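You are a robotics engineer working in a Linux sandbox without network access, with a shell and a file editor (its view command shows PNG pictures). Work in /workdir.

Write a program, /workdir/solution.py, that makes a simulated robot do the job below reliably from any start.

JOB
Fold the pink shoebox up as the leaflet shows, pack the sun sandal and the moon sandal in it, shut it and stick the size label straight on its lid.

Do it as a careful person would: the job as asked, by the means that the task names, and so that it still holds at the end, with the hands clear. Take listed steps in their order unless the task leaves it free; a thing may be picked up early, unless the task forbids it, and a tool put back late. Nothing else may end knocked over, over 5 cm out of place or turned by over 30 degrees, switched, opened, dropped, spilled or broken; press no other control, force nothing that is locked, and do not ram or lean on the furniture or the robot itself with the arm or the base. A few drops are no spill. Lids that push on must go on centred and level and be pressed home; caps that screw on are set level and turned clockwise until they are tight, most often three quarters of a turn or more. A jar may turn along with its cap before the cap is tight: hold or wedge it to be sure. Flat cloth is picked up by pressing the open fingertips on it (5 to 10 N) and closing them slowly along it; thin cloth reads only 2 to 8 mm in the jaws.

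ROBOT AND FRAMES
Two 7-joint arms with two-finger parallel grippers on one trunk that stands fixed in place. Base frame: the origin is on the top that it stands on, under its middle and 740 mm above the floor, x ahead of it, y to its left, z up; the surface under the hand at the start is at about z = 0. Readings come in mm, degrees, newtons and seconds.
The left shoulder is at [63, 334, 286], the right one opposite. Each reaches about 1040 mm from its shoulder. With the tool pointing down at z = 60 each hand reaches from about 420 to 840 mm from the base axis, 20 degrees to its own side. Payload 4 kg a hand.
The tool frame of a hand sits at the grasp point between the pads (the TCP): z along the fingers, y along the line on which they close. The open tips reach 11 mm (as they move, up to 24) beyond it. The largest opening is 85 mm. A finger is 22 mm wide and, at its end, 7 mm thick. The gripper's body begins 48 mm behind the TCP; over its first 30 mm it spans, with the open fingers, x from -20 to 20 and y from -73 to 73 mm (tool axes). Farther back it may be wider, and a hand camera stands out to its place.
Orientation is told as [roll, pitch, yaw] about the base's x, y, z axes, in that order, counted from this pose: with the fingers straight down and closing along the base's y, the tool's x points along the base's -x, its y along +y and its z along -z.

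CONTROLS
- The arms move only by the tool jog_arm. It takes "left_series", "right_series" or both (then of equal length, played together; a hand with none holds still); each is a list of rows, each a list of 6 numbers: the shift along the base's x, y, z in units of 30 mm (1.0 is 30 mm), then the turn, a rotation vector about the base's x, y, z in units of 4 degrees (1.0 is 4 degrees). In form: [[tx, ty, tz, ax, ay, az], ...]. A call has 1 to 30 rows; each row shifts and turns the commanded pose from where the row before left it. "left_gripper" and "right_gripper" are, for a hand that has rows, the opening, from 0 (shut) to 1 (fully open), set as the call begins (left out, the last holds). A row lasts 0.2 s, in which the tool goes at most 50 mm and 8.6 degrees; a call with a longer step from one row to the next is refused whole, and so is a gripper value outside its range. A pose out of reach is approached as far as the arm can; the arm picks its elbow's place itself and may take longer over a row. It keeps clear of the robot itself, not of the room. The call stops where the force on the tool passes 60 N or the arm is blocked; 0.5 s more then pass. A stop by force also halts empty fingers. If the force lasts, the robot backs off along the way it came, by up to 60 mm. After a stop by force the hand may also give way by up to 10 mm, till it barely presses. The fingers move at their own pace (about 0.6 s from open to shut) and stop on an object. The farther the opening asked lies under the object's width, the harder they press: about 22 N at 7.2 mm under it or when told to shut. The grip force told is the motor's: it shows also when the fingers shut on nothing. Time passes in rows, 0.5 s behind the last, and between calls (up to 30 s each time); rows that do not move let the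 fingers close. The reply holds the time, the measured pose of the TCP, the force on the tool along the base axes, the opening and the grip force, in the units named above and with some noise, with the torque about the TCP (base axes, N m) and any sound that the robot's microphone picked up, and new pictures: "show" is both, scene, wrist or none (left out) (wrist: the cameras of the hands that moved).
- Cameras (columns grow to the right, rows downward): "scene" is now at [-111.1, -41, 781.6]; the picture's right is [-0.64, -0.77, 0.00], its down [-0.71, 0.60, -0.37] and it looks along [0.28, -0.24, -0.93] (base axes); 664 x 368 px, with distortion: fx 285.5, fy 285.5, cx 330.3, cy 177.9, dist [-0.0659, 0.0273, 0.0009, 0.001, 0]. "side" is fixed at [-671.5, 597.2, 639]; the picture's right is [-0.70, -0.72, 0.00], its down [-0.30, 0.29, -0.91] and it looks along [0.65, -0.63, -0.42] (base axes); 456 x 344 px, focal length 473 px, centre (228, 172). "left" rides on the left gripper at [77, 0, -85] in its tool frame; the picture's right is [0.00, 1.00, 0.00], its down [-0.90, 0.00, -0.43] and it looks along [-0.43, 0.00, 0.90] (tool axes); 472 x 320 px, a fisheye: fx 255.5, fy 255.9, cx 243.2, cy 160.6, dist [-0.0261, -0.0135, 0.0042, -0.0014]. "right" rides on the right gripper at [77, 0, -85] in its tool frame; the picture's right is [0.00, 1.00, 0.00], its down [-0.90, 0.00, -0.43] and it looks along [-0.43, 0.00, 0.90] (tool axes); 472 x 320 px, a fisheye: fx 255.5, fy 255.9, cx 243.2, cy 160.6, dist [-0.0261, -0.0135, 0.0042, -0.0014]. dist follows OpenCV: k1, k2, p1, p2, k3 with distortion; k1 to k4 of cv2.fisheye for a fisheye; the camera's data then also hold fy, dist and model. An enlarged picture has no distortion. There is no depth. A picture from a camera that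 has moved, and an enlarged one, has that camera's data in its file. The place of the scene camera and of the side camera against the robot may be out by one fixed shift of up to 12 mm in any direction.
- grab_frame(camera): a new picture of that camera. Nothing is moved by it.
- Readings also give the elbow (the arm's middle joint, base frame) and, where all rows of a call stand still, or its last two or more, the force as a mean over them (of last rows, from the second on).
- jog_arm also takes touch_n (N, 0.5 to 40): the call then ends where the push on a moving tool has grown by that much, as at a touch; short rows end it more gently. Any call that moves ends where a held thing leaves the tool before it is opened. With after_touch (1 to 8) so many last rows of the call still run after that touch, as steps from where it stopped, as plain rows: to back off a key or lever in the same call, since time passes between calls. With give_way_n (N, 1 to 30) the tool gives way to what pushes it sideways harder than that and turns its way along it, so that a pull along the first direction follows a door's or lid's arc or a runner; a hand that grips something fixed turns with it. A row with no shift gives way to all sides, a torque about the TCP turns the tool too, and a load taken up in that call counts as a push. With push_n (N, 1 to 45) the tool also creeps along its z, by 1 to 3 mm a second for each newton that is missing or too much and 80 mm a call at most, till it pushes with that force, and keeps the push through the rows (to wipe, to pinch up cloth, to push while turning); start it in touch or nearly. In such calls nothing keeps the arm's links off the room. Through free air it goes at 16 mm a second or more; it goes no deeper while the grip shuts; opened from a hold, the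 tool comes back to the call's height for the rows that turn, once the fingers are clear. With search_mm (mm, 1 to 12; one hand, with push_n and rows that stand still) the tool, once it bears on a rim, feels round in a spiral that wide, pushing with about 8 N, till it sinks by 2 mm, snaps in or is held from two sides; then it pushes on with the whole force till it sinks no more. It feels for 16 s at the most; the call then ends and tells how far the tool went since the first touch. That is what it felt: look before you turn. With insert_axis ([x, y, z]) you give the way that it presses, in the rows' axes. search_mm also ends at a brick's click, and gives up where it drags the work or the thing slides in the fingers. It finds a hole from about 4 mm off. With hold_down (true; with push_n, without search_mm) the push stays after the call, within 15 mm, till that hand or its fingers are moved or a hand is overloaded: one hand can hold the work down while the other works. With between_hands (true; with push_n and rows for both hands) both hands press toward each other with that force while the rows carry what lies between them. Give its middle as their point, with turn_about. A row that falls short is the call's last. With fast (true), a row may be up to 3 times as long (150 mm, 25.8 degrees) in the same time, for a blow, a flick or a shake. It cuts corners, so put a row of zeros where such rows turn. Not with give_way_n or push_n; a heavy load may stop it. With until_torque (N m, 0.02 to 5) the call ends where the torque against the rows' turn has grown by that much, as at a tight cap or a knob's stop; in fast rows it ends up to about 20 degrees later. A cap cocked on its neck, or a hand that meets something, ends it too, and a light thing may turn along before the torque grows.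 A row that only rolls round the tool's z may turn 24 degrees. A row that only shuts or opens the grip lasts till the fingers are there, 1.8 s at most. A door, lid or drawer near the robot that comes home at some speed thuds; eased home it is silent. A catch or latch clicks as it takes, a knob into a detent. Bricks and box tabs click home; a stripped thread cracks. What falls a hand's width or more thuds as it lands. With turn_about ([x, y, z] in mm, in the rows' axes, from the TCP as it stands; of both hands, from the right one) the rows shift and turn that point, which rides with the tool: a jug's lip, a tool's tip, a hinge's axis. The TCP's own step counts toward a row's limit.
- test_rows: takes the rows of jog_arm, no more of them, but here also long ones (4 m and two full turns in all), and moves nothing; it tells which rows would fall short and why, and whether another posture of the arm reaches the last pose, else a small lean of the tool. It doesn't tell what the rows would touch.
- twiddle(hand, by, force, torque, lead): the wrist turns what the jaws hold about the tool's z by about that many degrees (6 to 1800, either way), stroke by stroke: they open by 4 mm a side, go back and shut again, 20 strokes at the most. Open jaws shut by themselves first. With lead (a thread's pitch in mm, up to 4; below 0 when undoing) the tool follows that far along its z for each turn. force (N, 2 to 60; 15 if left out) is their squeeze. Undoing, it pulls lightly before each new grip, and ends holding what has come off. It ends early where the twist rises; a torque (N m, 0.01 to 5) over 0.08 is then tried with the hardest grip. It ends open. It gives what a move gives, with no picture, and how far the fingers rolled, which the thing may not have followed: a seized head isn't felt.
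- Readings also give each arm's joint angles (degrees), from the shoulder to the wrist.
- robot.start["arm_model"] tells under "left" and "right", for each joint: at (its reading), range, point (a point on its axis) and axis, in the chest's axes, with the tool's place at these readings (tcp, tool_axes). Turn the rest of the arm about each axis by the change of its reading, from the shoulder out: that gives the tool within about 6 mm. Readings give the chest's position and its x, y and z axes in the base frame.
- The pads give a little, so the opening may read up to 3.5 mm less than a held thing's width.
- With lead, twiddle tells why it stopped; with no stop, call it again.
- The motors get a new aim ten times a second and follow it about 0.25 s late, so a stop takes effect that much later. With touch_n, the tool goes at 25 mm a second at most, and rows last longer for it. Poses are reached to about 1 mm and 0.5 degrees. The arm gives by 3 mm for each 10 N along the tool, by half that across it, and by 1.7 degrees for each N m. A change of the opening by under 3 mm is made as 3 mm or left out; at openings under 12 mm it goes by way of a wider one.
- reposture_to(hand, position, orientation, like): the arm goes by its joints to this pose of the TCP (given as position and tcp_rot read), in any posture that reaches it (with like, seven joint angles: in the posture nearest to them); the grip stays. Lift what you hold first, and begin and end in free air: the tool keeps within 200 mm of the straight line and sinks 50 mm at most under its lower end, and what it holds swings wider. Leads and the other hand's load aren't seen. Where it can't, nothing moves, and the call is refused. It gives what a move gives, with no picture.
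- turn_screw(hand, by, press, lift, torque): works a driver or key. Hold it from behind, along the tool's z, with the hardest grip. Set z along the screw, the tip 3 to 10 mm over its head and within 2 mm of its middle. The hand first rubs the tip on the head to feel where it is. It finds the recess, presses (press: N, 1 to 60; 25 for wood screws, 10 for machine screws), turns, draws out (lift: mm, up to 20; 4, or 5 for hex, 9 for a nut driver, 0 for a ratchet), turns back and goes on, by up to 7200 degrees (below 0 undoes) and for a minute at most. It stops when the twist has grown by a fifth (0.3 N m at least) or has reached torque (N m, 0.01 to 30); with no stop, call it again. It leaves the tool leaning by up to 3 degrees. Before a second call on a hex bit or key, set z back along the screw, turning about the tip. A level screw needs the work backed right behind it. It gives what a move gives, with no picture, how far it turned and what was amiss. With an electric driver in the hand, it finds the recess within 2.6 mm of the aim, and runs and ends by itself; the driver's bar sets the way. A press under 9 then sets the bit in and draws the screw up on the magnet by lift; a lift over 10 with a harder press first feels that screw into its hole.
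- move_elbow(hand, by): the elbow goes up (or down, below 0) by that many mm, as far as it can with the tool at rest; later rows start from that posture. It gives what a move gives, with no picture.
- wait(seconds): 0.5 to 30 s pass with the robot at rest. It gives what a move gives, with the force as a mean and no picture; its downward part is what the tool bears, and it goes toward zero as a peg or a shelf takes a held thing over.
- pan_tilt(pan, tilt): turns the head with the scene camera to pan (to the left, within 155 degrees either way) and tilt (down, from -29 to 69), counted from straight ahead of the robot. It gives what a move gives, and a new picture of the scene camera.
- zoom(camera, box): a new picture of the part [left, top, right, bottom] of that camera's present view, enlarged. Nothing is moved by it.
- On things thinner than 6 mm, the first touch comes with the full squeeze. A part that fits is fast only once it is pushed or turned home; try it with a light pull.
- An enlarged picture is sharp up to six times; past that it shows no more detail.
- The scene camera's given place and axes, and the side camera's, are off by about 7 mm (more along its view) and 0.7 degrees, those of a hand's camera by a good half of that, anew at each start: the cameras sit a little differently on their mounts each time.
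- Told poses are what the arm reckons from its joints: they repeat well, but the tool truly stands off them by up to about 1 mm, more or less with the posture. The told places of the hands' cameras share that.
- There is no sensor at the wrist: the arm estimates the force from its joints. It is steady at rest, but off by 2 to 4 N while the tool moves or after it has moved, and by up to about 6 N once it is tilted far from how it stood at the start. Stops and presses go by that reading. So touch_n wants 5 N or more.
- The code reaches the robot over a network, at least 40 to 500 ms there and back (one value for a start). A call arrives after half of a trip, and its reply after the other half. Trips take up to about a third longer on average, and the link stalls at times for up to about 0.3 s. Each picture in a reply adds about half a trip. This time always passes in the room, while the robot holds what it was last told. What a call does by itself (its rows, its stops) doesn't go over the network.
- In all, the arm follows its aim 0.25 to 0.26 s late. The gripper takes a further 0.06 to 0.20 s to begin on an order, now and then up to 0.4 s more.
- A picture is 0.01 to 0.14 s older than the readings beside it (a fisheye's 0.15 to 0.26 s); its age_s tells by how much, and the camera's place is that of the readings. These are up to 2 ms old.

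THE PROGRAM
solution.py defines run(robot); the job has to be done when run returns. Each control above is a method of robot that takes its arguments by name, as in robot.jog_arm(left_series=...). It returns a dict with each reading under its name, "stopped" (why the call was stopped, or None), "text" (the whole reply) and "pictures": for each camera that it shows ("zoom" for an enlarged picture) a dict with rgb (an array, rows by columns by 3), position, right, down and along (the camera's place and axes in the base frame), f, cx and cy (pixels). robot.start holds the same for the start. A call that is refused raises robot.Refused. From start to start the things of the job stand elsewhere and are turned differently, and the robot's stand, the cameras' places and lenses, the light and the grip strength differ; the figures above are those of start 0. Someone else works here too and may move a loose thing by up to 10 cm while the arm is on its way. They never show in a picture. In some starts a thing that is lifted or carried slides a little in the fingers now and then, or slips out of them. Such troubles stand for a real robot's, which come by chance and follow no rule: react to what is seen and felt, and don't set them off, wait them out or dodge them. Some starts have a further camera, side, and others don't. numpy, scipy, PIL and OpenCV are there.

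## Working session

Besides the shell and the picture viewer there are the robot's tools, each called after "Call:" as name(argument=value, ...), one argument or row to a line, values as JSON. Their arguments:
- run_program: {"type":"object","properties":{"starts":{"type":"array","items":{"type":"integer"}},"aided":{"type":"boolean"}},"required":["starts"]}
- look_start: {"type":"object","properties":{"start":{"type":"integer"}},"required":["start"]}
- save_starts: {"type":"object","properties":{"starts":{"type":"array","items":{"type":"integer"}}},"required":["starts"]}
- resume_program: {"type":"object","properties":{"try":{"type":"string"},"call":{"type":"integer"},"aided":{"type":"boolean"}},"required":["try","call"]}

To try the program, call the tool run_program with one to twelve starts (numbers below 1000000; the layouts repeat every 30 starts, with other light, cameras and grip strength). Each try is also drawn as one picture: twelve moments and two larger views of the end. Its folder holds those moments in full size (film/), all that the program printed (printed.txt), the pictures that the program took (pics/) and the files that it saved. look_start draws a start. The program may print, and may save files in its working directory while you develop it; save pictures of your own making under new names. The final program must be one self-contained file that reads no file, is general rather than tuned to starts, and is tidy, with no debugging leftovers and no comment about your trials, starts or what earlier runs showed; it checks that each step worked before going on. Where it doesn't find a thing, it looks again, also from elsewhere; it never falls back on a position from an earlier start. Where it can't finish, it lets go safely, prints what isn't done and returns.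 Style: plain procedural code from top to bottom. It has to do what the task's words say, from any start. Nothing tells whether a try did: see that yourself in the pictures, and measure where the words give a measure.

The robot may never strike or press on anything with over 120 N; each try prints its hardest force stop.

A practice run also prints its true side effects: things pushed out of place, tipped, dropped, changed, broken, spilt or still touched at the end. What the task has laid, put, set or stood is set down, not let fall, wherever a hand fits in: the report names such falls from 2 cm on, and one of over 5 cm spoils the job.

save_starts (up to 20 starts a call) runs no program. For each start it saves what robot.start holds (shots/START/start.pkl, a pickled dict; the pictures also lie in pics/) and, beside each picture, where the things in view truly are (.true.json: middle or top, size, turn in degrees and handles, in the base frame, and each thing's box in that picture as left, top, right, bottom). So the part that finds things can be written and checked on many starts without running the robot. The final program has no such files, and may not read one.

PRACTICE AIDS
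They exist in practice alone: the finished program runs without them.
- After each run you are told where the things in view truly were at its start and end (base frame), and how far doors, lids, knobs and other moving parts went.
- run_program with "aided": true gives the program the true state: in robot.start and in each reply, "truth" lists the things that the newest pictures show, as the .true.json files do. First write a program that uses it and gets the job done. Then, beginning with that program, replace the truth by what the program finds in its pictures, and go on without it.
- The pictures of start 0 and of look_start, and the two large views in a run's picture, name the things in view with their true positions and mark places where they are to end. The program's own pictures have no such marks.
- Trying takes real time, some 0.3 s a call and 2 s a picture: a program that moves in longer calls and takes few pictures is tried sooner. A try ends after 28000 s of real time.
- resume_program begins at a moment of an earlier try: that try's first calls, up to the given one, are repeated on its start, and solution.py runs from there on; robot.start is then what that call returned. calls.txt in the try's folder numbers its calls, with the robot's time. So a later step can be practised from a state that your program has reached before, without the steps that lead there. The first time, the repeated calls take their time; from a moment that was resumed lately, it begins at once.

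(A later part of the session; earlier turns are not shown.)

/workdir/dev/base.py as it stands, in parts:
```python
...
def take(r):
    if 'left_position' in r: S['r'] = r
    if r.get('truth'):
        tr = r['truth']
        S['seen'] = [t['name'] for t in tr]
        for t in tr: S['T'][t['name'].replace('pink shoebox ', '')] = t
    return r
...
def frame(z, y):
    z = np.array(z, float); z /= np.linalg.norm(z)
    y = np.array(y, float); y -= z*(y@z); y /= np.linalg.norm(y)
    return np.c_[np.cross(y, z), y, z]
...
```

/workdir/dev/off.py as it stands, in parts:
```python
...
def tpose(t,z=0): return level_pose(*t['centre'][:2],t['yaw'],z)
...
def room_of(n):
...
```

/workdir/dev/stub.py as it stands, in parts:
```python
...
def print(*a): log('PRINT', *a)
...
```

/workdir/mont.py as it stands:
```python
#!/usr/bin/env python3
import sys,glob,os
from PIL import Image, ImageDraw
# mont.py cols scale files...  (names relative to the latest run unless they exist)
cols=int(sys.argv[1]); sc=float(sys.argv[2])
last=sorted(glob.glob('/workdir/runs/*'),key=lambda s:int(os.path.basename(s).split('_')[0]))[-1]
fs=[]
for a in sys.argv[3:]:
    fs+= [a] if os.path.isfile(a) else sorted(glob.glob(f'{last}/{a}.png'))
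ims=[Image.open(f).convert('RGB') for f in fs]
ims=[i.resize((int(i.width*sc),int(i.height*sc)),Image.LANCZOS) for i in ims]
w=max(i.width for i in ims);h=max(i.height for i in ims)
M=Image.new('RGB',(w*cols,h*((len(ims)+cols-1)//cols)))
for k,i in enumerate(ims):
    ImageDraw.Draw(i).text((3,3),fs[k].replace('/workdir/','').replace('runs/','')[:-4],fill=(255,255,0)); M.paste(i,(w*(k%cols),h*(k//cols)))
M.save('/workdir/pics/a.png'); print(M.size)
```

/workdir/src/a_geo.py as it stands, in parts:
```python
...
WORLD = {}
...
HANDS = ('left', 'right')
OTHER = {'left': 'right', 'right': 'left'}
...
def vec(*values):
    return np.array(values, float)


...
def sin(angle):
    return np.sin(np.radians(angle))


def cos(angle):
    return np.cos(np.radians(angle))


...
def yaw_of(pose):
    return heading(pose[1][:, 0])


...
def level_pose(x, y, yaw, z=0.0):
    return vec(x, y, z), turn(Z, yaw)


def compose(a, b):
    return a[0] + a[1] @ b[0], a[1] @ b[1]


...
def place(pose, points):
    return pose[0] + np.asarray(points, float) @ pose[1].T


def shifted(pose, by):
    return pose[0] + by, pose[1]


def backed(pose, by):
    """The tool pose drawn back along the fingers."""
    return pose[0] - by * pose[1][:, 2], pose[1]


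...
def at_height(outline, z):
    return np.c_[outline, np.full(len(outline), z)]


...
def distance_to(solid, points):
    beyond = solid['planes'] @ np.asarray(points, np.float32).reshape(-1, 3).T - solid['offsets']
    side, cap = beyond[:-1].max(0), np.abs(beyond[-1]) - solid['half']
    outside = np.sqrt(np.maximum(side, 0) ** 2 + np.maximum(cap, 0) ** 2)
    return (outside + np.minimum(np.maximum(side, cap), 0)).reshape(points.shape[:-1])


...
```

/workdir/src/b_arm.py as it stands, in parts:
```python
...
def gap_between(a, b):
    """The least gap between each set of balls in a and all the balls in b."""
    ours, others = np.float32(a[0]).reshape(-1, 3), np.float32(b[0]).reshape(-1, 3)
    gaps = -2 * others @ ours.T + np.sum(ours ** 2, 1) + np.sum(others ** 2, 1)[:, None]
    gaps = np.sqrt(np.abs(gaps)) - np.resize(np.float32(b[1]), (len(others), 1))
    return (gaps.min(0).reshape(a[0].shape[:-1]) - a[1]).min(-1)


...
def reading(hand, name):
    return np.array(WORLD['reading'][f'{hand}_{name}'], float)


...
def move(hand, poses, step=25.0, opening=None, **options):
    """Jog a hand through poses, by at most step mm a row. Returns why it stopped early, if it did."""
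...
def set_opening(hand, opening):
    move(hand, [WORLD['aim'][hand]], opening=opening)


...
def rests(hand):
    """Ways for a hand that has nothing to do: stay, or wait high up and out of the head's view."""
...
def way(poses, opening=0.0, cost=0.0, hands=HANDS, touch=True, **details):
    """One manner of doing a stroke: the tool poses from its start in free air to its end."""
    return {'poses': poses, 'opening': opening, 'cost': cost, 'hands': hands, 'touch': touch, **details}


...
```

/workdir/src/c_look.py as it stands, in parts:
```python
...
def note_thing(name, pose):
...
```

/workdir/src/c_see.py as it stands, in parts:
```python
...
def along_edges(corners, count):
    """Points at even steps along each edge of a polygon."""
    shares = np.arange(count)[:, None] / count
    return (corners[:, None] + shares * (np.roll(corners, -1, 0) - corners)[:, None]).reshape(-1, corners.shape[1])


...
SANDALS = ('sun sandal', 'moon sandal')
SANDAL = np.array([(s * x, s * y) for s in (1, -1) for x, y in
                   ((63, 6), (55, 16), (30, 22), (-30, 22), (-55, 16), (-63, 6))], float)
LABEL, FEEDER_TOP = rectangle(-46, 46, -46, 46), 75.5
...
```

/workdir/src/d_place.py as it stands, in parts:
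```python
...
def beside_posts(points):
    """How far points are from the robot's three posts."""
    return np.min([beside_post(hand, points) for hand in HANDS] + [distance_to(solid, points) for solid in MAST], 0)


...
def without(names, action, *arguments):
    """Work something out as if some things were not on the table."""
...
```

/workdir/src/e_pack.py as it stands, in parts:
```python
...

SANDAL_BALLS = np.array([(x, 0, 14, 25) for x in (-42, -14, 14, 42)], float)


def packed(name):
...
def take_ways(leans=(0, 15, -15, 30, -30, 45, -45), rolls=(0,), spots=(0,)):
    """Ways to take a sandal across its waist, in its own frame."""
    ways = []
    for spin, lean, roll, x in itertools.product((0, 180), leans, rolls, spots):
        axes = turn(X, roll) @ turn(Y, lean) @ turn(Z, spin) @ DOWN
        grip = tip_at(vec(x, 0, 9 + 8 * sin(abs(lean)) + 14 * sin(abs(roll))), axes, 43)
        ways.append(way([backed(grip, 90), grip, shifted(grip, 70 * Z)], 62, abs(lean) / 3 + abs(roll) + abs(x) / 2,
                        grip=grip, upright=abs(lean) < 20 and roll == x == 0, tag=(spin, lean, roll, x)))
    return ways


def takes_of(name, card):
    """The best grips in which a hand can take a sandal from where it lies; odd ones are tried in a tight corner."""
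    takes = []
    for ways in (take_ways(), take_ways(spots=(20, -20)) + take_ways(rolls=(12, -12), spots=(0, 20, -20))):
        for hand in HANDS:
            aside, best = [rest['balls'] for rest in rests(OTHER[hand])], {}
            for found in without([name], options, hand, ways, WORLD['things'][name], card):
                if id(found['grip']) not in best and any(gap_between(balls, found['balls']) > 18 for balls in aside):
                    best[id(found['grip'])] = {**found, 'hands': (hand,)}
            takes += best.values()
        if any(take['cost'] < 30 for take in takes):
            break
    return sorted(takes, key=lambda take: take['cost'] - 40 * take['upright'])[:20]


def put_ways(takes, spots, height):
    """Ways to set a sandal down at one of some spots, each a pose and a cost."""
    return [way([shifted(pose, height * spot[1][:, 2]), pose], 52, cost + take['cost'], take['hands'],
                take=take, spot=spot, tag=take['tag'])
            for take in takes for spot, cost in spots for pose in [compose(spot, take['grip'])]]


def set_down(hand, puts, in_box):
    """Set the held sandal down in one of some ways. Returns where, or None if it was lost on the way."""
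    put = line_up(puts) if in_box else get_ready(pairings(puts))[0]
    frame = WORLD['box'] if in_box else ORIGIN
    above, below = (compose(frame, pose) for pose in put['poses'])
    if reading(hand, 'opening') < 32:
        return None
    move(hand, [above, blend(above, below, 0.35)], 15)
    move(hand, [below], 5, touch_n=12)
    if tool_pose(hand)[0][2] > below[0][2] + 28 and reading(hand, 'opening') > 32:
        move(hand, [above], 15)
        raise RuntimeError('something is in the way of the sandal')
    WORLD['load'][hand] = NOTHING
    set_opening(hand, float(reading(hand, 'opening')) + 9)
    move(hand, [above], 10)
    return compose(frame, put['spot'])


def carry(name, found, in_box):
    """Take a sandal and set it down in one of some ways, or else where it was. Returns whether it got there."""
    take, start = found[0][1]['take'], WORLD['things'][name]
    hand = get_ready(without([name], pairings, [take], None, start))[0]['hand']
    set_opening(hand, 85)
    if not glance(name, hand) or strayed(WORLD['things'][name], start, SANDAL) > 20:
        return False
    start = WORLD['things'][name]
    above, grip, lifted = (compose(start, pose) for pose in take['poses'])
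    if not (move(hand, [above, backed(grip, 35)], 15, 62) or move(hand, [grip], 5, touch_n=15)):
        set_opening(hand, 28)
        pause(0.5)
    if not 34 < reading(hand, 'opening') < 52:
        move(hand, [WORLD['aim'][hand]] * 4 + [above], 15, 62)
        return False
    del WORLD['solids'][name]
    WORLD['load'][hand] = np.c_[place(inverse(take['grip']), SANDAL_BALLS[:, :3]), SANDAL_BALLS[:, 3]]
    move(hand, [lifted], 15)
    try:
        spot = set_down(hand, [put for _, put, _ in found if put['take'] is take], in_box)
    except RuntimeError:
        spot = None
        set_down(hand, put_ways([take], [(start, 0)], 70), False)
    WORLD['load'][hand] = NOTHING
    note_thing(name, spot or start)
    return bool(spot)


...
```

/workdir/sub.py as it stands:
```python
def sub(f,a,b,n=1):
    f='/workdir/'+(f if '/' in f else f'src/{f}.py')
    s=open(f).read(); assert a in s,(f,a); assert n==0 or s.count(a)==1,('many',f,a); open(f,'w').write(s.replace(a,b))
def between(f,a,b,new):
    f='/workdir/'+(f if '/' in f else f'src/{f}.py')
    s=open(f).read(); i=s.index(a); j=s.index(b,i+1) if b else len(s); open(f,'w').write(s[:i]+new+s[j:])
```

View /workdir/pics/a.png

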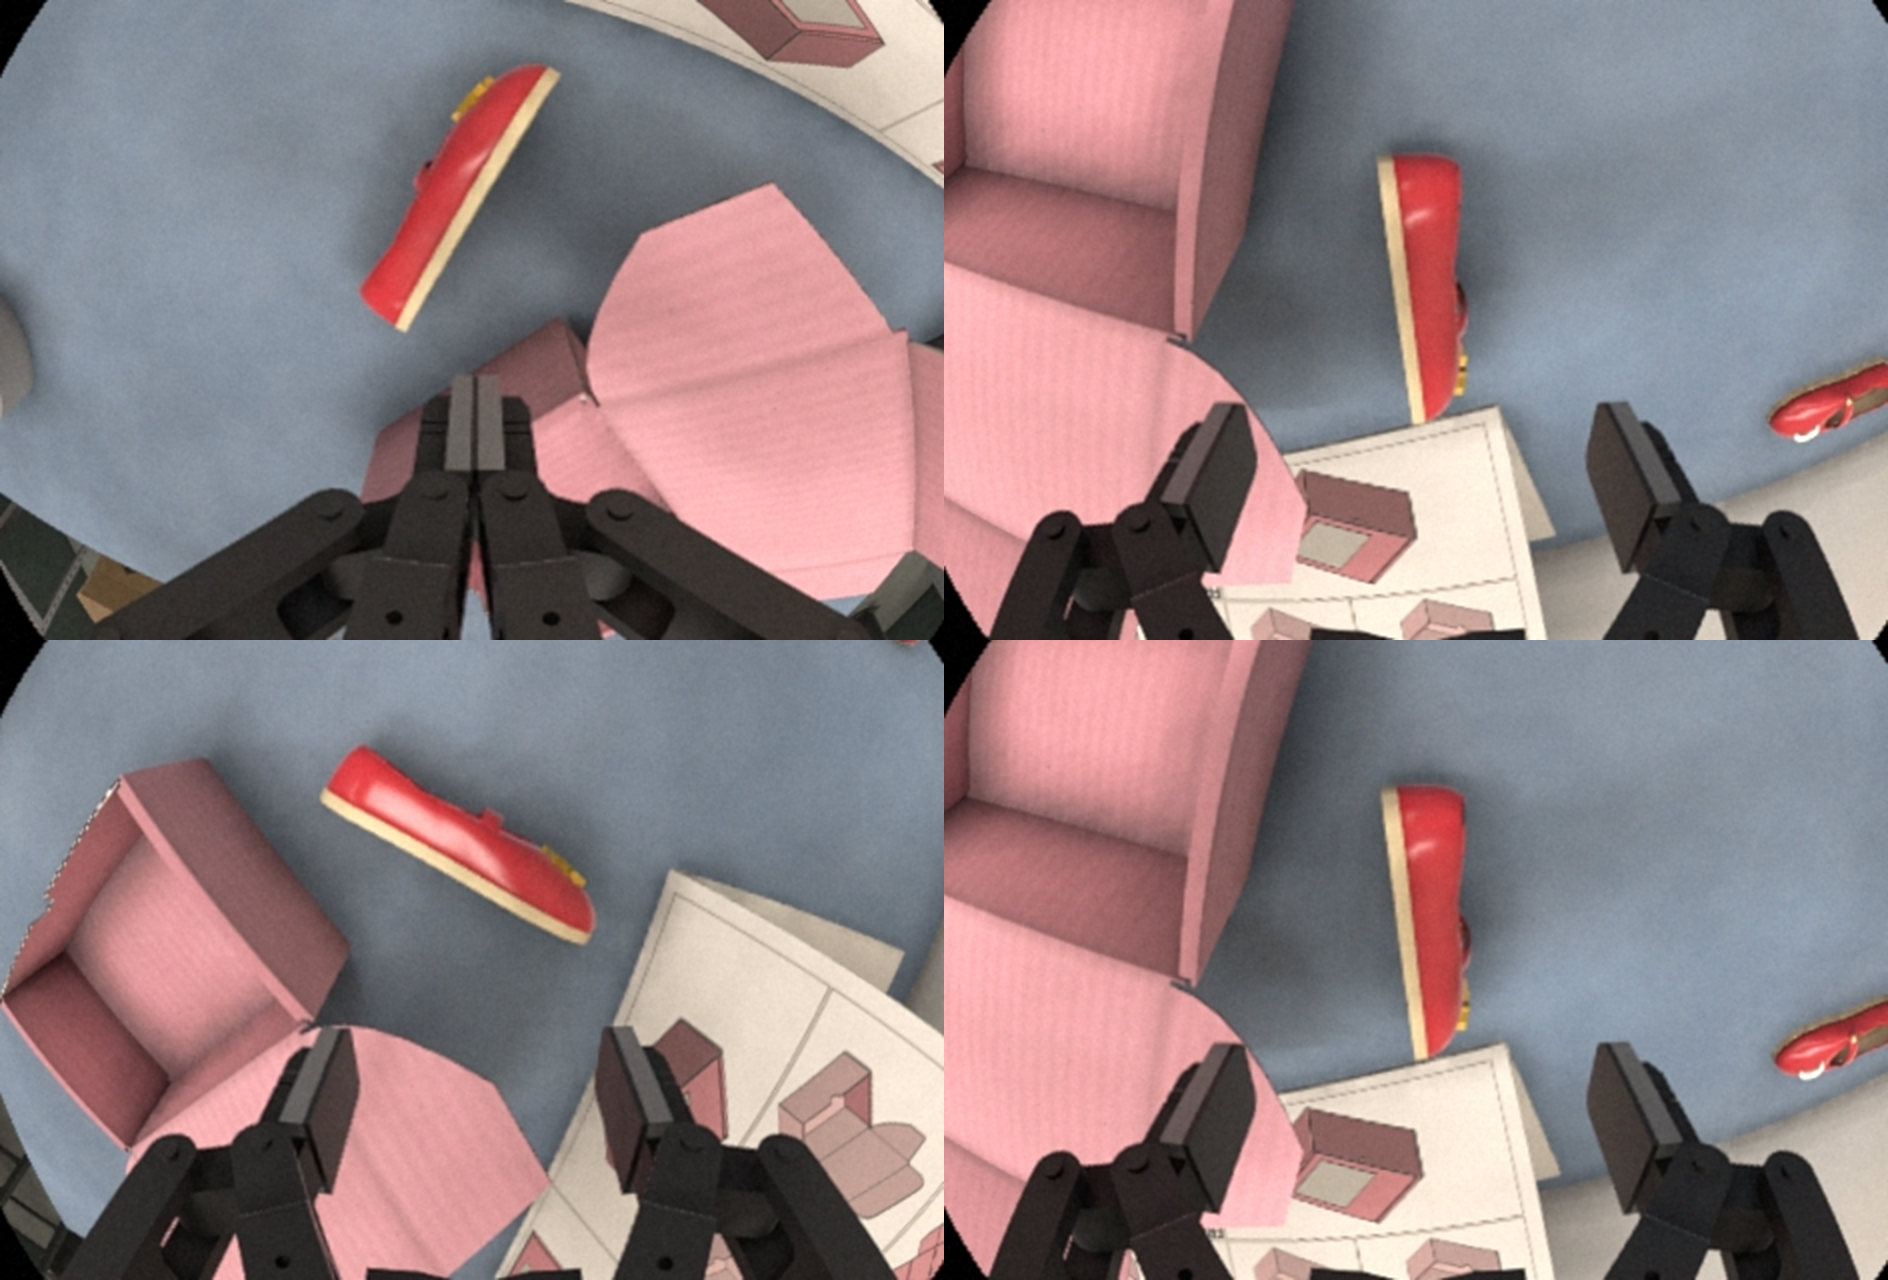

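```bash
cd /workdir && R=runs/082_start168/pics; ls runs/082_start159/pics | grep png | tail -12 | tr '\n' ' '; cat runs/082_start159/printed.txt; tail -3 runs/082_start159/calls.txt; ./mont.py 4 1 $R/449_left.png $R/453_left.png $R/462_left.png $R/464_left.png $R/519_left.png $R/528_left.png $(ls runs/082_start159/pics/*t.png | tail -6); cat src/c_fit.py
```

```text
427_zoom.png 446_left.png 447_right.png 448_zoom.png 452_left.png 453_right.png 454_zoom.png 470_left.png 471_right.png 472_zoom.png 476_right.png 479_right.png Stopped: a step does not come off, however often it is tried. Not done: pack sun sandal, nudge, wing 1, wing -1, raise lid, label.
436 885.0 s grab_frame
437 899.7 s reposture_to
438 902.1 s reposture_to
(1888, 960)
# ---------------------------------------------------------------- fitting the box to pictures
# A state is the box's x, y and yaw, the angle of each fold, and each camera's shift and turn on its mount.

FOLDS, CAMERAS = list(PANELS)[1:], ('scene',) + HANDS
SHAPE = 3 + len(FOLDS)
HIGHEST = np.where(np.arange(SHAPE + 6 * len(CAMERAS)) == 3 + FOLDS.index('lid'), 91, np.inf)
CORNERS = np.array([at_height(np.pad(panel[3], ((0, 8 - len(panel[3])), (0, 0)), 'edge'), CARD / 2)
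                    for panel in PANELS.values()])


def hangs_on(name, fold):
    return name is not None and (name == fold or hangs_on(PANELS[name][0], fold))


def edge_marks():
    """Points along the edges of all panels: the panel's number, the point, and the edge's outward normal."""
    marks = []
    for number, (_, _, _, outline) in enumerate(PANELS.values()):
        for a, b, normal in zip(outline, np.roll(outline, -1, 0), outward_normals(outline)):
            count = int(np.linalg.norm(b - a) / 8)
            marks += [(number, *(a + (i + 0.5) / count * (b - a)), CARD / 2, *normal, 0) for i in range(count)]
    marks = np.array(marks)
    return marks[:, 0].astype(int), marks[:, 1:4], marks[:, 4:]


CARRIES = np.array([[hangs_on(name, fold) for fold in FOLDS] for name in PANELS])
MARK_PANELS, MARKS, MARK_NORMALS = edge_marks()


def shape_of(state):
    """The origin, axes and corners of all panels in a state."""
    poses = panel_poses(dict(zip(FOLDS, state[3:])), level_pose(*state[:3])).values()
    origins, axes = np.array([pose[0] for pose in poses]), np.array([pose[1] for pose in poses])
    return origins, axes, origins[:, None] + CORNERS @ np.swapaxes(axes, 1, 2)


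def cast(shape, eye, sights):
    """The panel that each line of sight meets first, and how far off; infinitely far if it meets none."""
    corners, normals = shape[2] - eye, shape[1][..., 2]
    fans = np.cross(corners, np.roll(corners, -1, 1))
    fans *= np.sign(np.sum(fans.sum(1) * corners[:, 0], 1))[:, None, None]
    sights = np.float32(sights.T)
    inside = (np.float32(fans).reshape(-1, 3) @ sights).reshape(len(fans), 8, -1).min(1) >= 0
    nearness = inside * (np.float32(normals / np.sum(normals * corners[:, 0], 1)[:, None]) @ sights)
    return nearness.argmax(0), 1 / np.maximum(nearness.max(0), 1e-9)


def sampled(picture):
    """Lines of sight on and round the pink in a picture, with how much each speaks for card and its shade."""
    step = picture['rgb'].shape[1] // 90
    rows, columns = np.nonzero(cv2.dilate(np.uint8(picture['card'][2::step, 2::step] > 0), np.ones((17, 17))))
    rows, columns = (2 + step * values[picture['card'][2 + step * rows, 2 + step * columns] != 0] for values in (rows, columns))
    sights = rays(picture, np.c_[columns, rows])
    return picture['pose'][0], sights, picture['card'][rows, columns], picture['shade'][rows, columns]


def misfit(state, views):
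    """How many lines of sight speak plainly against a state, and how much more by their shade."""
    shape, wrong, uneven = shape_of(state), 0, 0
    for eye, sights, card, shade in views:
        panel, far = cast(shape, eye, sights)
        against = np.abs(card[(far < 5000) != (card > 0)])
        wrong += np.sum(against == 1)
        both = (far < 5000) & (card > 0)
        panel, shade = panel[both], shade[both]
        means = np.bincount(panel, shade) / np.maximum(np.bincount(panel), 1)
        uneven += against[against < 1].sum() + np.minimum(6 * (shade - means[panel]) ** 2, 0.8).sum()
    return wrong, uneven


def oddness(change, spread):
    return 4 * np.log1p((change[:SHAPE] / spread) ** 2).sum()


def climb(state, spread, views):
    """Search round a state for a better one, by steps from its spread down to small ones."""
    def cost(trial):
        return sum(misfit(trial, views)) + oddness(trial - start, spread)

    start, moves = state, np.eye(len(state))[:SHAPE]
    moves[2] = np.r_[np.radians(60) * turn(Z, state[2])[:2, 0], 1, 0 * state[3:]] / 3
    sizes = [max(9, spread[0])] * 3 + list(spread[3:])
    for i, name in enumerate(FOLDS):
        if name in ('lid', 'tuck') or name[0] == 'inner':
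            parent = 3 + i - 1 - (name[0] == 'inner')
            moves = np.vstack([moves, moves[parent] - moves[3 + i]])
            sizes.append(sizes[parent])
    least = cost(state)
    for step in (48, 24, 12, 6, 3):
        for _ in range(4):
            before = least
            for change in moves[np.array(sizes) >= max(4, 0.7 * step)]:
                for trial in np.minimum([state + step * change, state - step * change], HIGHEST):
                    if (value := cost(trial)) < least:
                        least, state = value, trial
                        break
            if least == before:
                break
    return state


def edge_errors(state, picture, reach):
    """How many pixels each visible edge point is off the edge in the picture, its weight, and how that changes
    with the box's part of the state and with the camera's mount."""
    origins, axes, _ = shape = shape_of(state)
    eye, camera = picture['pose']
    normals, outward = axes[MARK_PANELS, :, 2], (axes[MARK_PANELS] @ MARK_NORMALS[..., None])[..., 0]
    points = origins[MARK_PANELS] + (axes[MARK_PANELS] @ MARKS[..., None])[..., 0]
    points += CARD / 2 * np.sign(np.sum((eye - points) * normals, 1))[:, None] * normals
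    far, pixels = np.linalg.norm(points - eye, axis=1), project(picture, points)
    slopes = np.stack([project(picture, points + 0.5 * axis) - project(picture, points - 0.5 * axis) for axis in (X, Y, Z)], -1)
    aside = np.cross(np.cross(normals, outward), points - eye)
    aside *= (np.sign(np.sum(aside * outward, 1)) / np.linalg.norm(aside, axis=1))[:, None]
    along = (slopes @ np.cross(normals, outward)[..., None])[..., 0]
    stretch = np.linalg.norm(along, axis=1) + 1e-9
    along /= stretch[:, None]
    across = along[:, ::-1] * (1, -1)
    across *= np.sign(np.einsum('ij,ijk,ik->i', across, slopes, aside))[:, None]
    beyond, gap = cast(shape, eye, (points + 3 * aside - eye) / far[:, None])
    shown = (cast(shape, eye, (points - eye) / far[:, None])[1] > far - 3) & (gap > far - 8)
    shown &= (gap > far + 12) | (np.abs(np.sum(normals * axes[beyond, :, 2], 1)) < 0.8)
    shown &= (pick(picture['sharp'], pixels) > 0.99) & ((points - eye) @ camera[:, 2] > 0.5 * far)
    points, pixels, along, across, slopes, outline = (v[shown] for v in (points, pixels, along, across, slopes, gap > 5000))
    offsets = np.arange(-reach - 3, reach + 4)
    strip = (pixels[:, None, None] + offsets[:, None, None] * across[:, None, None]
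             + vec(-2, 0, 2)[:, None] * along[:, None, None])
    rosy, shade, sharp = (pick(picture[name], strip) for name in ('rosy', 'shade', 'sharp'))
    paler = (rosy[:, :-2] - rosy[:, 2:]).mean(-1)
    strength = np.where(outline[:, None], paler, np.abs(shade[:, :-2] - shade[:, 2:]).mean(-1) / 2 + np.abs(paler) / 2)
    strength = ndimage.gaussian_filter1d(strength, 0.7, axis=1)
    a, b, c = strength[:, :-2], strength[:, 1:-1], strength[:, 2:]
    merit = np.where((b > a) & (b >= c), np.clip(b / 0.08 - 0.25, 0, 1), 0) * (sharp.min(-1)[:, 2:-2] > 0.99)
    best = np.arange(len(b)), np.argmax(merit * (1 + 2 * b) / (1 + (offsets[2:-2] / reach) ** 2), 1)
    errors = offsets[2:-2][best[1]] + 0.5 * (c - a)[best] / np.maximum((2 * b - a - c)[best], 1e-6)
    pulls = np.einsum('ij,ijk->ik', across, slopes)
    hinges = np.array([(origins[i] + axes[i] @ PANELS[name][1], axes[i] @ PANELS[name][2]) for i, name in enumerate(FOLDS, 1)])
    moments = np.radians(np.cross(points, pulls))
    by_folds = moments @ hinges[:, 1].T + np.radians(pulls) @ np.cross(hinges[:, 0], hinges[:, 1]).T
    by_box = np.c_[pulls[:, :2], np.radians(np.cross(points - origins[0], pulls))[:, 2],
                   CARRIES[MARK_PANELS[shown]] * by_folds]
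    by_mount = -np.c_[pulls @ camera, np.radians(np.cross(points - eye, pulls)) @ camera]
    scatter = 0.6 + 0.5 * np.linalg.norm(pulls, axis=1)
    weights = merit[best] * np.minimum(stretch[shown], 1) * np.where(outline, 1, 0.5) / (3 * scatter) ** 2
    return errors, weights / (1 + (errors / (scatter + reach / 4)) ** 2) ** 2, by_box, by_mount


def polish(state, guess, doubts, pictures, reaches):
    """Bring the edges of a state onto those in the pictures, near a guess. Returns the state and its covariance.
    Each picture's camera may also stand a little off by itself, as the arm's joints do not tell its place exactly."""
    count = len(state)
    state, guess = (np.r_[values, np.zeros(6 * len(pictures))] for values in (state, guess))
    firmness = np.diag(np.r_[np.zeros(count), np.tile(np.repeat((0.6, 0.1), 3), len(pictures)) ** -2.0])
    firmness[:count, :count] = np.linalg.inv(doubts)
    for reach in reaches:
        normal, pull = firmness.copy(), firmness @ (guess - state)
        for i, picture in enumerate(pictures):
            mount, own = SHAPE + 6 * CAMERAS.index(picture['camera']) + np.arange(6), count + 6 * i + np.arange(6)
            picture['pose'] = mounted(picture, state[mount] + state[own])
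            errors, weights, by_box, by_mount = edge_errors(state, picture, reach)
            jacobian = np.zeros((len(errors), len(state)))
            jacobian[:, :SHAPE], jacobian[:, mount], jacobian[:, own] = by_box, by_mount, by_mount
            normal += jacobian.T * weights @ jacobian
            pull += jacobian.T @ (weights * errors)
        state = state + np.linalg.solve(normal, pull)
        state[:count] = np.minimum(state[:count], HIGHEST)
    return state[:count], np.linalg.inv(normal)[:count, :count]


def present_state(folds):
    return np.r_[box_spot(), [folds[name] for name in FOLDS], np.ravel([WORLD['mounts'][camera] for camera in CAMERAS])]


def fit_box(pictures, earlier, doubt):
    """Fit the box to pictures; its folds may be as expected or as they were earlier. Returns whether it fits."""
    pictures = [picture for picture in pictures if np.sum(picture['card'] > 0) > 500]
    views = [sampled(picture) for picture in pictures]
    pink, guess = sum(np.sum(view[2] > 0) for view in views), present_state(WORLD['folds'])
    worked = np.abs(guess - present_state(earlier))[3:SHAPE] > 0
    loose = np.where(worked, 20, np.where(CARRIES[1:] @ worked, 10, np.where(np.abs(guess[3:SHAPE]) > 10, 2.5, 0.7)))
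    loose[[FOLDS.index(name) for side in (1, -1) if earlier['outer', side] > 80 for name in squared_by(side)]] = 0.01
    for doubt, loose in ((doubt, loose), (max(doubt, 50), np.maximum(loose, 4 * np.minimum(loose, 3)))):
        spread, fits = np.r_[doubt, doubt, doubt / 3, loose], []
        starts = [climb(start, spread, views) for start in [guess, present_state(earlier)][:1 + worked.any()]]
        for state in starts + [guess] * any(np.any(start != guess) for start in starts[:1]):
            wide = np.r_[np.maximum(spread, np.abs(state - guess)[:SHAPE]), np.repeat((1, 0.1, 0.1, 0.02, 0.1, 0.02), 3)]
            state, doubts = polish(state, guess, WORLD['doubts'] + np.diag(wide ** 2), pictures, (12, 12, 8, 5, 3, 3))
            fits.append((misfit(state, [sampled(picture) for picture in pictures]), state, doubts))
        (wrong, _), state, doubts = min(fits, key=lambda fit: sum(fit[0]) + oddness(fit[1] - guess, spread))
        WORLD['misfit'] = wrong / max(pink, 1)
        confirmed = np.abs(state - guess)[:3].max() < 3 and np.abs(state - guess)[:SHAPE].max() < 8
        if pink > 300 and WORLD['misfit'] < (0.2 if confirmed else 0.07):
            WORLD['sd'] = np.sqrt(np.diag(doubts))
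            WORLD.update(box=level_pose(*state[:3]), doubts=doubts, mounts=dict(zip(CAMERAS, state[SHAPE:].reshape(3, 6))))
            WORLD['folds'].update(zip(FOLDS, state[3:SHAPE]))
            for side in (1, -1):
                if WORLD['folds']['outer', side] > 80:
                    WORLD['folds'].update(dict.fromkeys(squared_by(side), 90))
            doubts[:SHAPE] = doubts[:, :SHAPE] = 0
            return True
    return False


def fit_blank(pictures):
    WORLD['doubts'] = np.diag(np.r_[np.zeros(SHAPE), np.repeat((8, 0.7, 3, 0.4, 3, 0.4), 3)] ** 2)
    return fit_box(pictures, WORLD['folds'], 20)
```

View /workdir/pics/a.png

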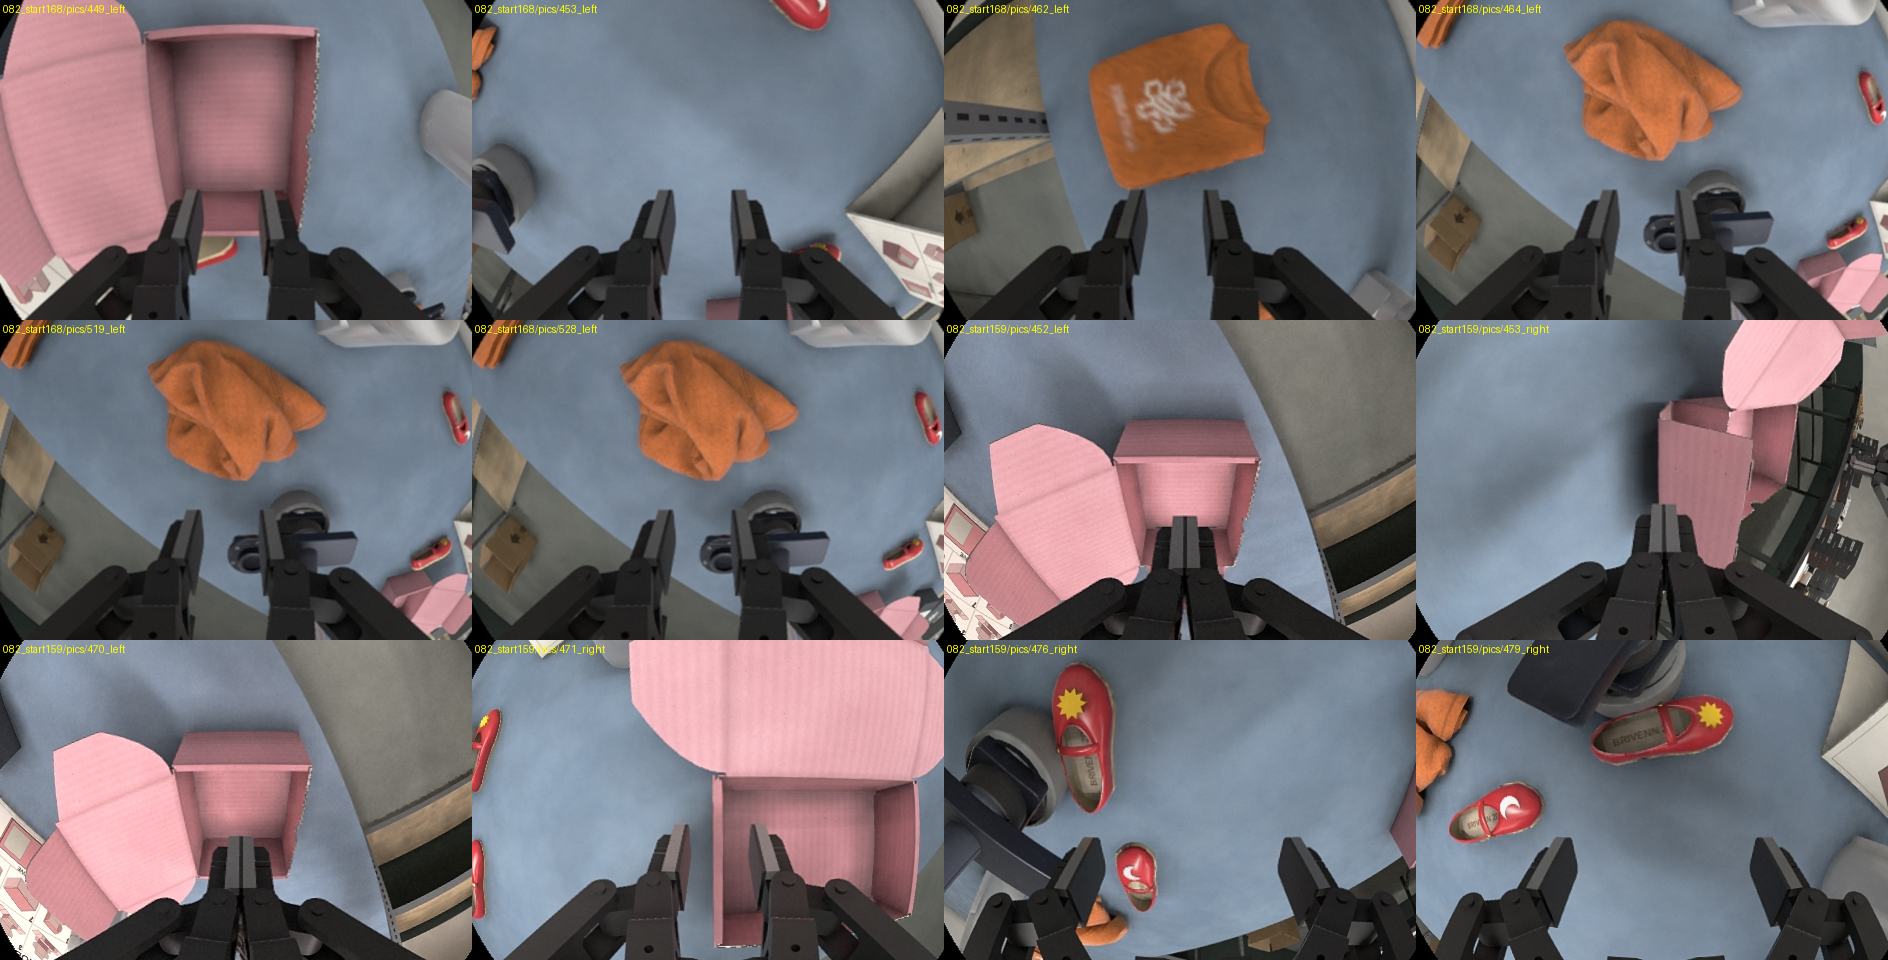

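```bash
cd /workdir && cat > dev/takes.py <<'E'
exec(open('dev/off.py').read())
rng=np.random.default_rng(1)
def any_take(name,ways):
    for hand in HANDS:
        aside=[r['balls'] for r in rests(OTHER[hand])]
        for f in without([name],options,hand,ways,WORLD['things'][name],[])[:10]:
            if any(gap_between(b,f['balls'])>18 for b in aside): return f['tag']
T1=take_ways(); T2=take_ways(spots=(20,-20))+take_ways(rolls=(12,-12),spots=(0,20,-20))
T3=take_ways((0,20,-20,40,-40,60,-60),(0,12,-12,24,-24),(0,32,-32,46,-46))
from collections import Counter
C=Counter()
for n in map(int,sys.argv[1:]):
    T=room_of(n); WORLD['folds'].update(dict.fromkeys(SANDALS,0))
    note_thing('size label',tpose(T['size label'],FEEDER_TOP))
    P={k:compose(tpose(T[k]),level_pose(0,0,90)) for k in SANDALS}
    for k in SANDALS:
        for q in SANDALS: note_thing(q,P[q])
        for _ in range(12):
            a=rng.uniform(0,360); r=rng.uniform(50,100)
            p=level_pose(*(P[k][0][:2]+r*vec(cos(a),sin(a))),yaw_of(P[k])+rng.uniform(-20,20))
            pts=place(p,at_height(along_edges(SANDAL,3),15))
            if min(without([k],free_space,pts).min(),beside_posts(pts).min())<-3 or distance_to(WORLD['table'],pts).max()>0: continue
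            WORLD['things'][k]=p
            for i,w in enumerate((T1,T2,T3)):
                t=any_take(k,w)
                if t: break
            else: i=3
            C[i]+=1
            if i>1: print(n,k,p[0][:2],round(yaw_of(p)),t,{str(s):round(float(distance_to(v,pts).min())) for s,v in WORLD['solids'].items() if s!=k and distance_to(v,pts).min()<60},'posts',round(float(beside_posts(pts).min())),'free',round(float(without([k],free_space,pts).min())),flush=True)
print(C)
E
time python3 dev/takes.py $(seq 0 29)
```

```text
1 sun sandal [ 116.7 -104.2] 54 (0, -40, -24, 46) {'moon sandal': 10} posts 77 free 10
1 sun sandal [ 69.2 -57.9] 30 (0, 20, 0, 46) {} posts 14 free 14
1 moon sandal [  99.5 -137.6] 32 (0, 20, 0, 46) {'sun sandal': 10} posts 90 free 10
4 moon sandal [227.2 155.1] -2 (0, 0, 24, -46) {'sun sandal': -3} posts 124 free -3
4 moon sandal [231.1 140.8] -1 (0, 0, 12, -32) {'sun sandal': 11} posts 118 free 11
9 sun sandal [39.9 76.1] 149 (0, 20, 0, 46) {} posts 14 free 14
12 sun sandal [ 52.  -72.8] 13 (180, 40, 0, 46) {} posts 12 free 12
12 moon sandal [ 185.9 -119. ] 47 (0, 0, 24, -32) {'sun sandal': -3} posts 109 free -3
12 moon sandal [219.4 -94.7] 52 (0, 0, 0, 46) {'sun sandal': 5} posts 118 free 5
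13 sun sandal [ 67.2 -14.4] 71 None {} posts -2 free -2
13 sun sandal [93.9 19.9] 98 (0, 0, 24, 46) {} posts 22 free 22
14 moon sandal [325.3 -36.5] 106 (0, 0, -24, 0) {'leaflet': 15} posts 226 free 15
15 sun sandal [239.5 -58.6] -135 (180, 0, 24, 0) {'leaflet': 4, 'moon sandal': 21} posts 131 free 4
15 sun sandal [260.6 -67.5] -130 (180, 20, 24, -46) {'leaflet': 0, 'moon sandal': -1} posts 153 free -1
15 sun sandal [ 217.6 -115.6] -135 (180, 0, 0, 46) {'leaflet': 60, 'moon sandal': 0} posts 120 free 0
15 sun sandal [ 204.7 -137.6] -121 (180, 0, 0, 46) {'moon sandal': 5} posts 119 free 5
15 sun sandal [ 205.8 -109.8] -127 (180, 0, 0, 46) {'moon sandal': 17} posts 114 free 17
15 moon sandal [235.7 -57.4] 41 (0, 0, 12, 46) {'leaflet': 6, 'sun sandal': 3} posts 127 free 3
18 sun sandal [ 86.1 -20.8] 68 None {} posts 17 free 17
20 sun sandal [148.6 320.6] -91 (180, 40, 0, 46) {} posts 9 free 82
21 sun sandal [ 239.9 -171.8] 49 (0, 0, -24, -46) {'moon sandal': 4} posts 118 free 4
21 moon sandal [ 284.8 -123.7] 36 (0, 0, 0, 46) {'leaflet': 57, 'sun sandal': -1} posts 168 free -1
24 sun sandal [ 85.6 -32.3] -121 (180, 0, -24, 46) {} posts 17 free 17
24 sun sandal [195.3 -96.6] -125 (180, 0, 0, 46) {'moon sandal': 21} posts 105 free 21
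25 sun sandal [ 67.5 -35.4] 38 None {} posts -3 free -3
25 moon sandal [171. -61.] 39 (0, 20, 24, 46) {'sun sandal': 6} posts 81 free 6
27 sun sandal [101.  -15.9] -120 (180, -20, -12, -46) {} posts 26 free 26
27 moon sandal [ 205. -107.] 42 (0, 0, 0, -46) {'sun sandal': 16} posts 110 free 16
28 sun sandal [81.9 -3.1] -57 (180, 20, 0, 46) {} posts -1 free -1
Counter({0: 559, 1: 28, 2: 26, 3: 3})
real	1m43.938s
user	2m13.745s
sys	0m3.004s
```

```bash
cd /workdir && python3 - <<'E'
exec(open('sub.py').read())
f='src/e_pack.py'
sub(f,"""for x in (-42, -14, 14, 42)], float)
""","""for x in (-42, -14, 14, 42)], float)
SQUEEZE, EMPTY = 12, 16
""")
sub(f,"""        ways.append(way([backed(grip, 90), grip, shifted(grip, 70 * Z)], 62, abs(lean) / 3 + abs(roll) + abs(x) / 2,
""","""        ways.append(way([backed(grip, 90), grip], 62, abs(lean) / 3 + abs(roll) + abs(x) / 2,
""")
sub(f,'''"""Ways to take a sandal across its waist, in its own frame."""''','''"""Ways to take a sandal across its waist or some other spots along it, in its own frame."""''')
between(f,"def takes_of(name, card):","def put_ways(",'''def takes_of(name, card):
    """The best grips in which a hand can take a sandal from where it lies; odd ones are tried in a tight corner."""
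    takes, pose = [], WORLD['things'][name]
    for enough, kinds in ((30, [{}]), (60, [{'spots': (20, -20)}, {'rolls': (12, -12), 'spots': (0, 20, -20)}]),
                          (0, [{'rolls': (24, -24)}, {'rolls': (0, 12, -12, 24, -24), 'spots': (33, -33, 46, -46)}])):
        ways = [w for kind in kinds for w in take_ways(**kind)]
        for w in ways:
            lifted = place(pose, SANDAL_BALLS[:, :3] + w['poses'][0][0] - w['grip'][0])
            w['cost'] += max(0, 30 - without([name], free_space, lifted).min())
        for hand in HANDS:
            aside, best = [rest['balls'] for rest in rests(OTHER[hand])], {}
            for found in without([name], options, hand, ways, pose, card):
                if id(found['grip']) not in best and any(gap_between(balls, found['balls']) > 18 for balls in aside):
                    best[id(found['grip'])] = {**found, 'hands': (hand,)}
            takes += best.values()
        if any(take['cost'] < enough for take in takes):
            break
    return sorted(takes, key=lambda take: take['cost'] - 40 * take['upright'])[:20]


''')
sub(f,"    if reading(hand, 'opening') < 32:\n        return None","    if reading(hand, 'opening') < EMPTY:\n        return None")
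sub(f,"and reading(hand, 'opening') > 32:","and reading(hand, 'opening') > EMPTY:")
sub(f,"    above, grip, lifted = (compose","    above, grip = (compose")
sub(f,"set_opening(hand, 28)","set_opening(hand, SQUEEZE)")
sub(f,"if not 34 < reading","if not EMPTY < reading")
sub(f,"    move(hand, [lifted], 15)","    move(hand, [above], 15)")
E
cat sub.py; grep -n "def line_up" -A32 src/d_fold.py; sed -n 1,95p src/e_pack.py
```

```text
def sub(f,a,b,n=1):
    f='/workdir/'+(f if '/' in f else f'src/{f}.py')
    s=open(f).read(); assert a in s,(f,a); assert n==0 or s.count(a)==1,('many',f,a); open(f,'w').write(s.replace(a,b))
def between(f,a,b,new):
    f='/workdir/'+(f if '/' in f else f'src/{f}.py')
    s=open(f).read(); i=s.index(a); j=s.index(b,i+1) if b else len(s); open(f,'w').write(s[:i]+new+s[j:])
141:def line_up(ways, helps=None):
142-    """Bring a laden hand to the start of one of some ways on the box, and anew if the box is then seen elsewhere."""
143-    for _ in range(3):
144-        helped = pairings(ways, helps, WORLD['box'], [])[:3] if helps else []
145-        work, _ = get_ready(helped + pairings(ways, None, WORLD['box'], []))
146-        if look_at_box() < 15:
147-            return work
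148-    raise RuntimeError('the box does not stay in its place')
149-
150-
151-def job_for(task):
152-    return {**task[0](*task[1:]), 'task': task, 'folds': dict(WORLD['folds'])}
153-
154-
155-def job_of(ways, holds, after, touched=(), passing=()):
156-    """A piece of work: its ways, the ways to hold the box for it, and the card that each hand has to avoid.
157-    It is barred where the box keeps the hands from a thing that they need for it."""
158-    swept = box_solids() + [solid for folds in passing for solid in box_solids(folds, set(PANELS) - set(touched))]
159-    for number, w in [*enumerate(ways), *enumerate(holds or [])]:
160-        w['number'] = number
161-    return {'do': perform, 'ways': ways, 'holds': holds, 'after': after, 'card': box_solids(but=touched), 'swept': swept,
162-            'spread': box_points([{}, after, *passing]), 'barred': False}
163-
164-
165-def pusher(push, spin, tilt=0.0, lean=0.0):
166-    """Axes for shut fingers that push along a level direction with their narrow side, tips ahead by tilt."""
167-    across = np.cross(Z, push)
168-    return turn(push, lean) @ tool_axes(sin(tilt) * push - cos(tilt) * Z, spin * across)
169-
170-
171-def edge_at(point, axes, push):
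172-    """The pose that puts the lowest spot of the fingertips' leading edge at a point."""
173-    return tip_at(point + Z * 6.5 * abs(axes[2, 1]), axes, x=11 * np.sign(axes[:, 0] @ push))
# ---------------------------------------------------------------- the sandals

SANDAL_BALLS = np.array([(x, 0, 14, 25) for x in (-42, -14, 14, 42)], float)
SQUEEZE, EMPTY = 12, 16


def packed(name):
    u, v, _ = place(inverse(WORLD['box']), WORLD['things'][name][0])
    return WORLD['folds'][name] or WORLD['folds']['outer', -1] > 80 and abs(u) < 95 and abs(v) < 70


def take_ways(leans=(0, 15, -15, 30, -30, 45, -45), rolls=(0,), spots=(0,)):
    """Ways to take a sandal across its waist or some other spots along it, in its own frame."""
    ways = []
    for spin, lean, roll, x in itertools.product((0, 180), leans, rolls, spots):
        axes = turn(X, roll) @ turn(Y, lean) @ turn(Z, spin) @ DOWN
        grip = tip_at(vec(x, 0, 9 + 8 * sin(abs(lean)) + 14 * sin(abs(roll))), axes, 43)
        ways.append(way([backed(grip, 90), grip], 62, abs(lean) / 3 + abs(roll) + abs(x) / 2,
                        grip=grip, upright=abs(lean) < 20 and roll == x == 0, tag=(spin, lean, roll, x)))
    return ways


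def takes_of(name, card):
    """The best grips in which a hand can take a sandal from where it lies; odd ones are tried in a tight corner."""
    takes, pose = [], WORLD['things'][name]
    for enough, kinds in ((30, [{}]), (60, [{'spots': (20, -20)}, {'rolls': (12, -12), 'spots': (0, 20, -20)}]),
                          (0, [{'rolls': (24, -24)}, {'rolls': (0, 12, -12, 24, -24), 'spots': (33, -33, 46, -46)}])):
        ways = [w for kind in kinds for w in take_ways(**kind)]
        for w in ways:
            lifted = place(pose, SANDAL_BALLS[:, :3] + w['poses'][0][0] - w['grip'][0])
            w['cost'] += max(0, 30 - without([name], free_space, lifted).min())
        for hand in HANDS:
            aside, best = [rest['balls'] for rest in rests(OTHER[hand])], {}
            for found in without([name], options, hand, ways, pose, card):
                if id(found['grip']) not in best and any(gap_between(balls, found['balls']) > 18 for balls in aside):
                    best[id(found['grip'])] = {**found, 'hands': (hand,)}
            takes += best.values()
        if any(take['cost'] < enough for take in takes):
            break
    return sorted(takes, key=lambda take: take['cost'] - 40 * take['upright'])[:20]


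def put_ways(takes, spots, height):
    """Ways to set a sandal down at one of some spots, each a pose and a cost."""
    return [way([shifted(pose, height * spot[1][:, 2]), pose], 52, cost + take['cost'], take['hands'],
                take=take, spot=spot, tag=take['tag'])
            for take in takes for spot, cost in spots for pose in [compose(spot, take['grip'])]]


def set_down(hand, puts, in_box):
    """Set the held sandal down in one of some ways. Returns where, or None if it was lost on the way."""
    put = line_up(puts) if in_box else get_ready(pairings(puts))[0]
    frame = WORLD['box'] if in_box else ORIGIN
    above, below = (compose(frame, pose) for pose in put['poses'])
    if reading(hand, 'opening') < EMPTY:
        return None
    move(hand, [above, blend(above, below, 0.35)], 15)
    move(hand, [below], 5, touch_n=12)
    if tool_pose(hand)[0][2] > below[0][2] + 28 and reading(hand, 'opening') > EMPTY:
        move(hand, [above], 15)
        raise RuntimeError('something is in the way of the sandal')
    WORLD['load'][hand] = NOTHING
    set_opening(hand, float(reading(hand, 'opening')) + 9)
    move(hand, [above], 10)
    return compose(frame, put['spot'])


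def carry(name, found, in_box):
    """Take a sandal and set it down in one of some ways, or else where it was. Returns whether it got there."""
    take, start = found[0][1]['take'], WORLD['things'][name]
    hand = get_ready(without([name], pairings, [take], None, start))[0]['hand']
    set_opening(hand, 85)
    if not glance(name, hand) or strayed(WORLD['things'][name], start, SANDAL) > 20:
        return False
    start = WORLD['things'][name]
    above, grip = (compose(start, pose) for pose in take['poses'])
    if not (move(hand, [above, backed(grip, 35)], 15, 62) or move(hand, [grip], 5, touch_n=15)):
        set_opening(hand, SQUEEZE)
        pause(0.5)
    if not EMPTY < reading(hand, 'opening') < 52:
        move(hand, [WORLD['aim'][hand]] * 4 + [above], 15, 62)
        return False
    del WORLD['solids'][name]
    WORLD['load'][hand] = np.c_[place(inverse(take['grip']), SANDAL_BALLS[:, :3]), SANDAL_BALLS[:, 3]]
    move(hand, [above], 15)
    try:
        spot = set_down(hand, [put for _, put, _ in found if put['take'] is take], in_box)
    except RuntimeError:
        spot = None
        set_down(hand, put_ways([take], [(start, 0)], 70), False)
    WORLD['load'][hand] = NOTHING
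    note_thing(name, spot or start)
    return bool(spot)
```

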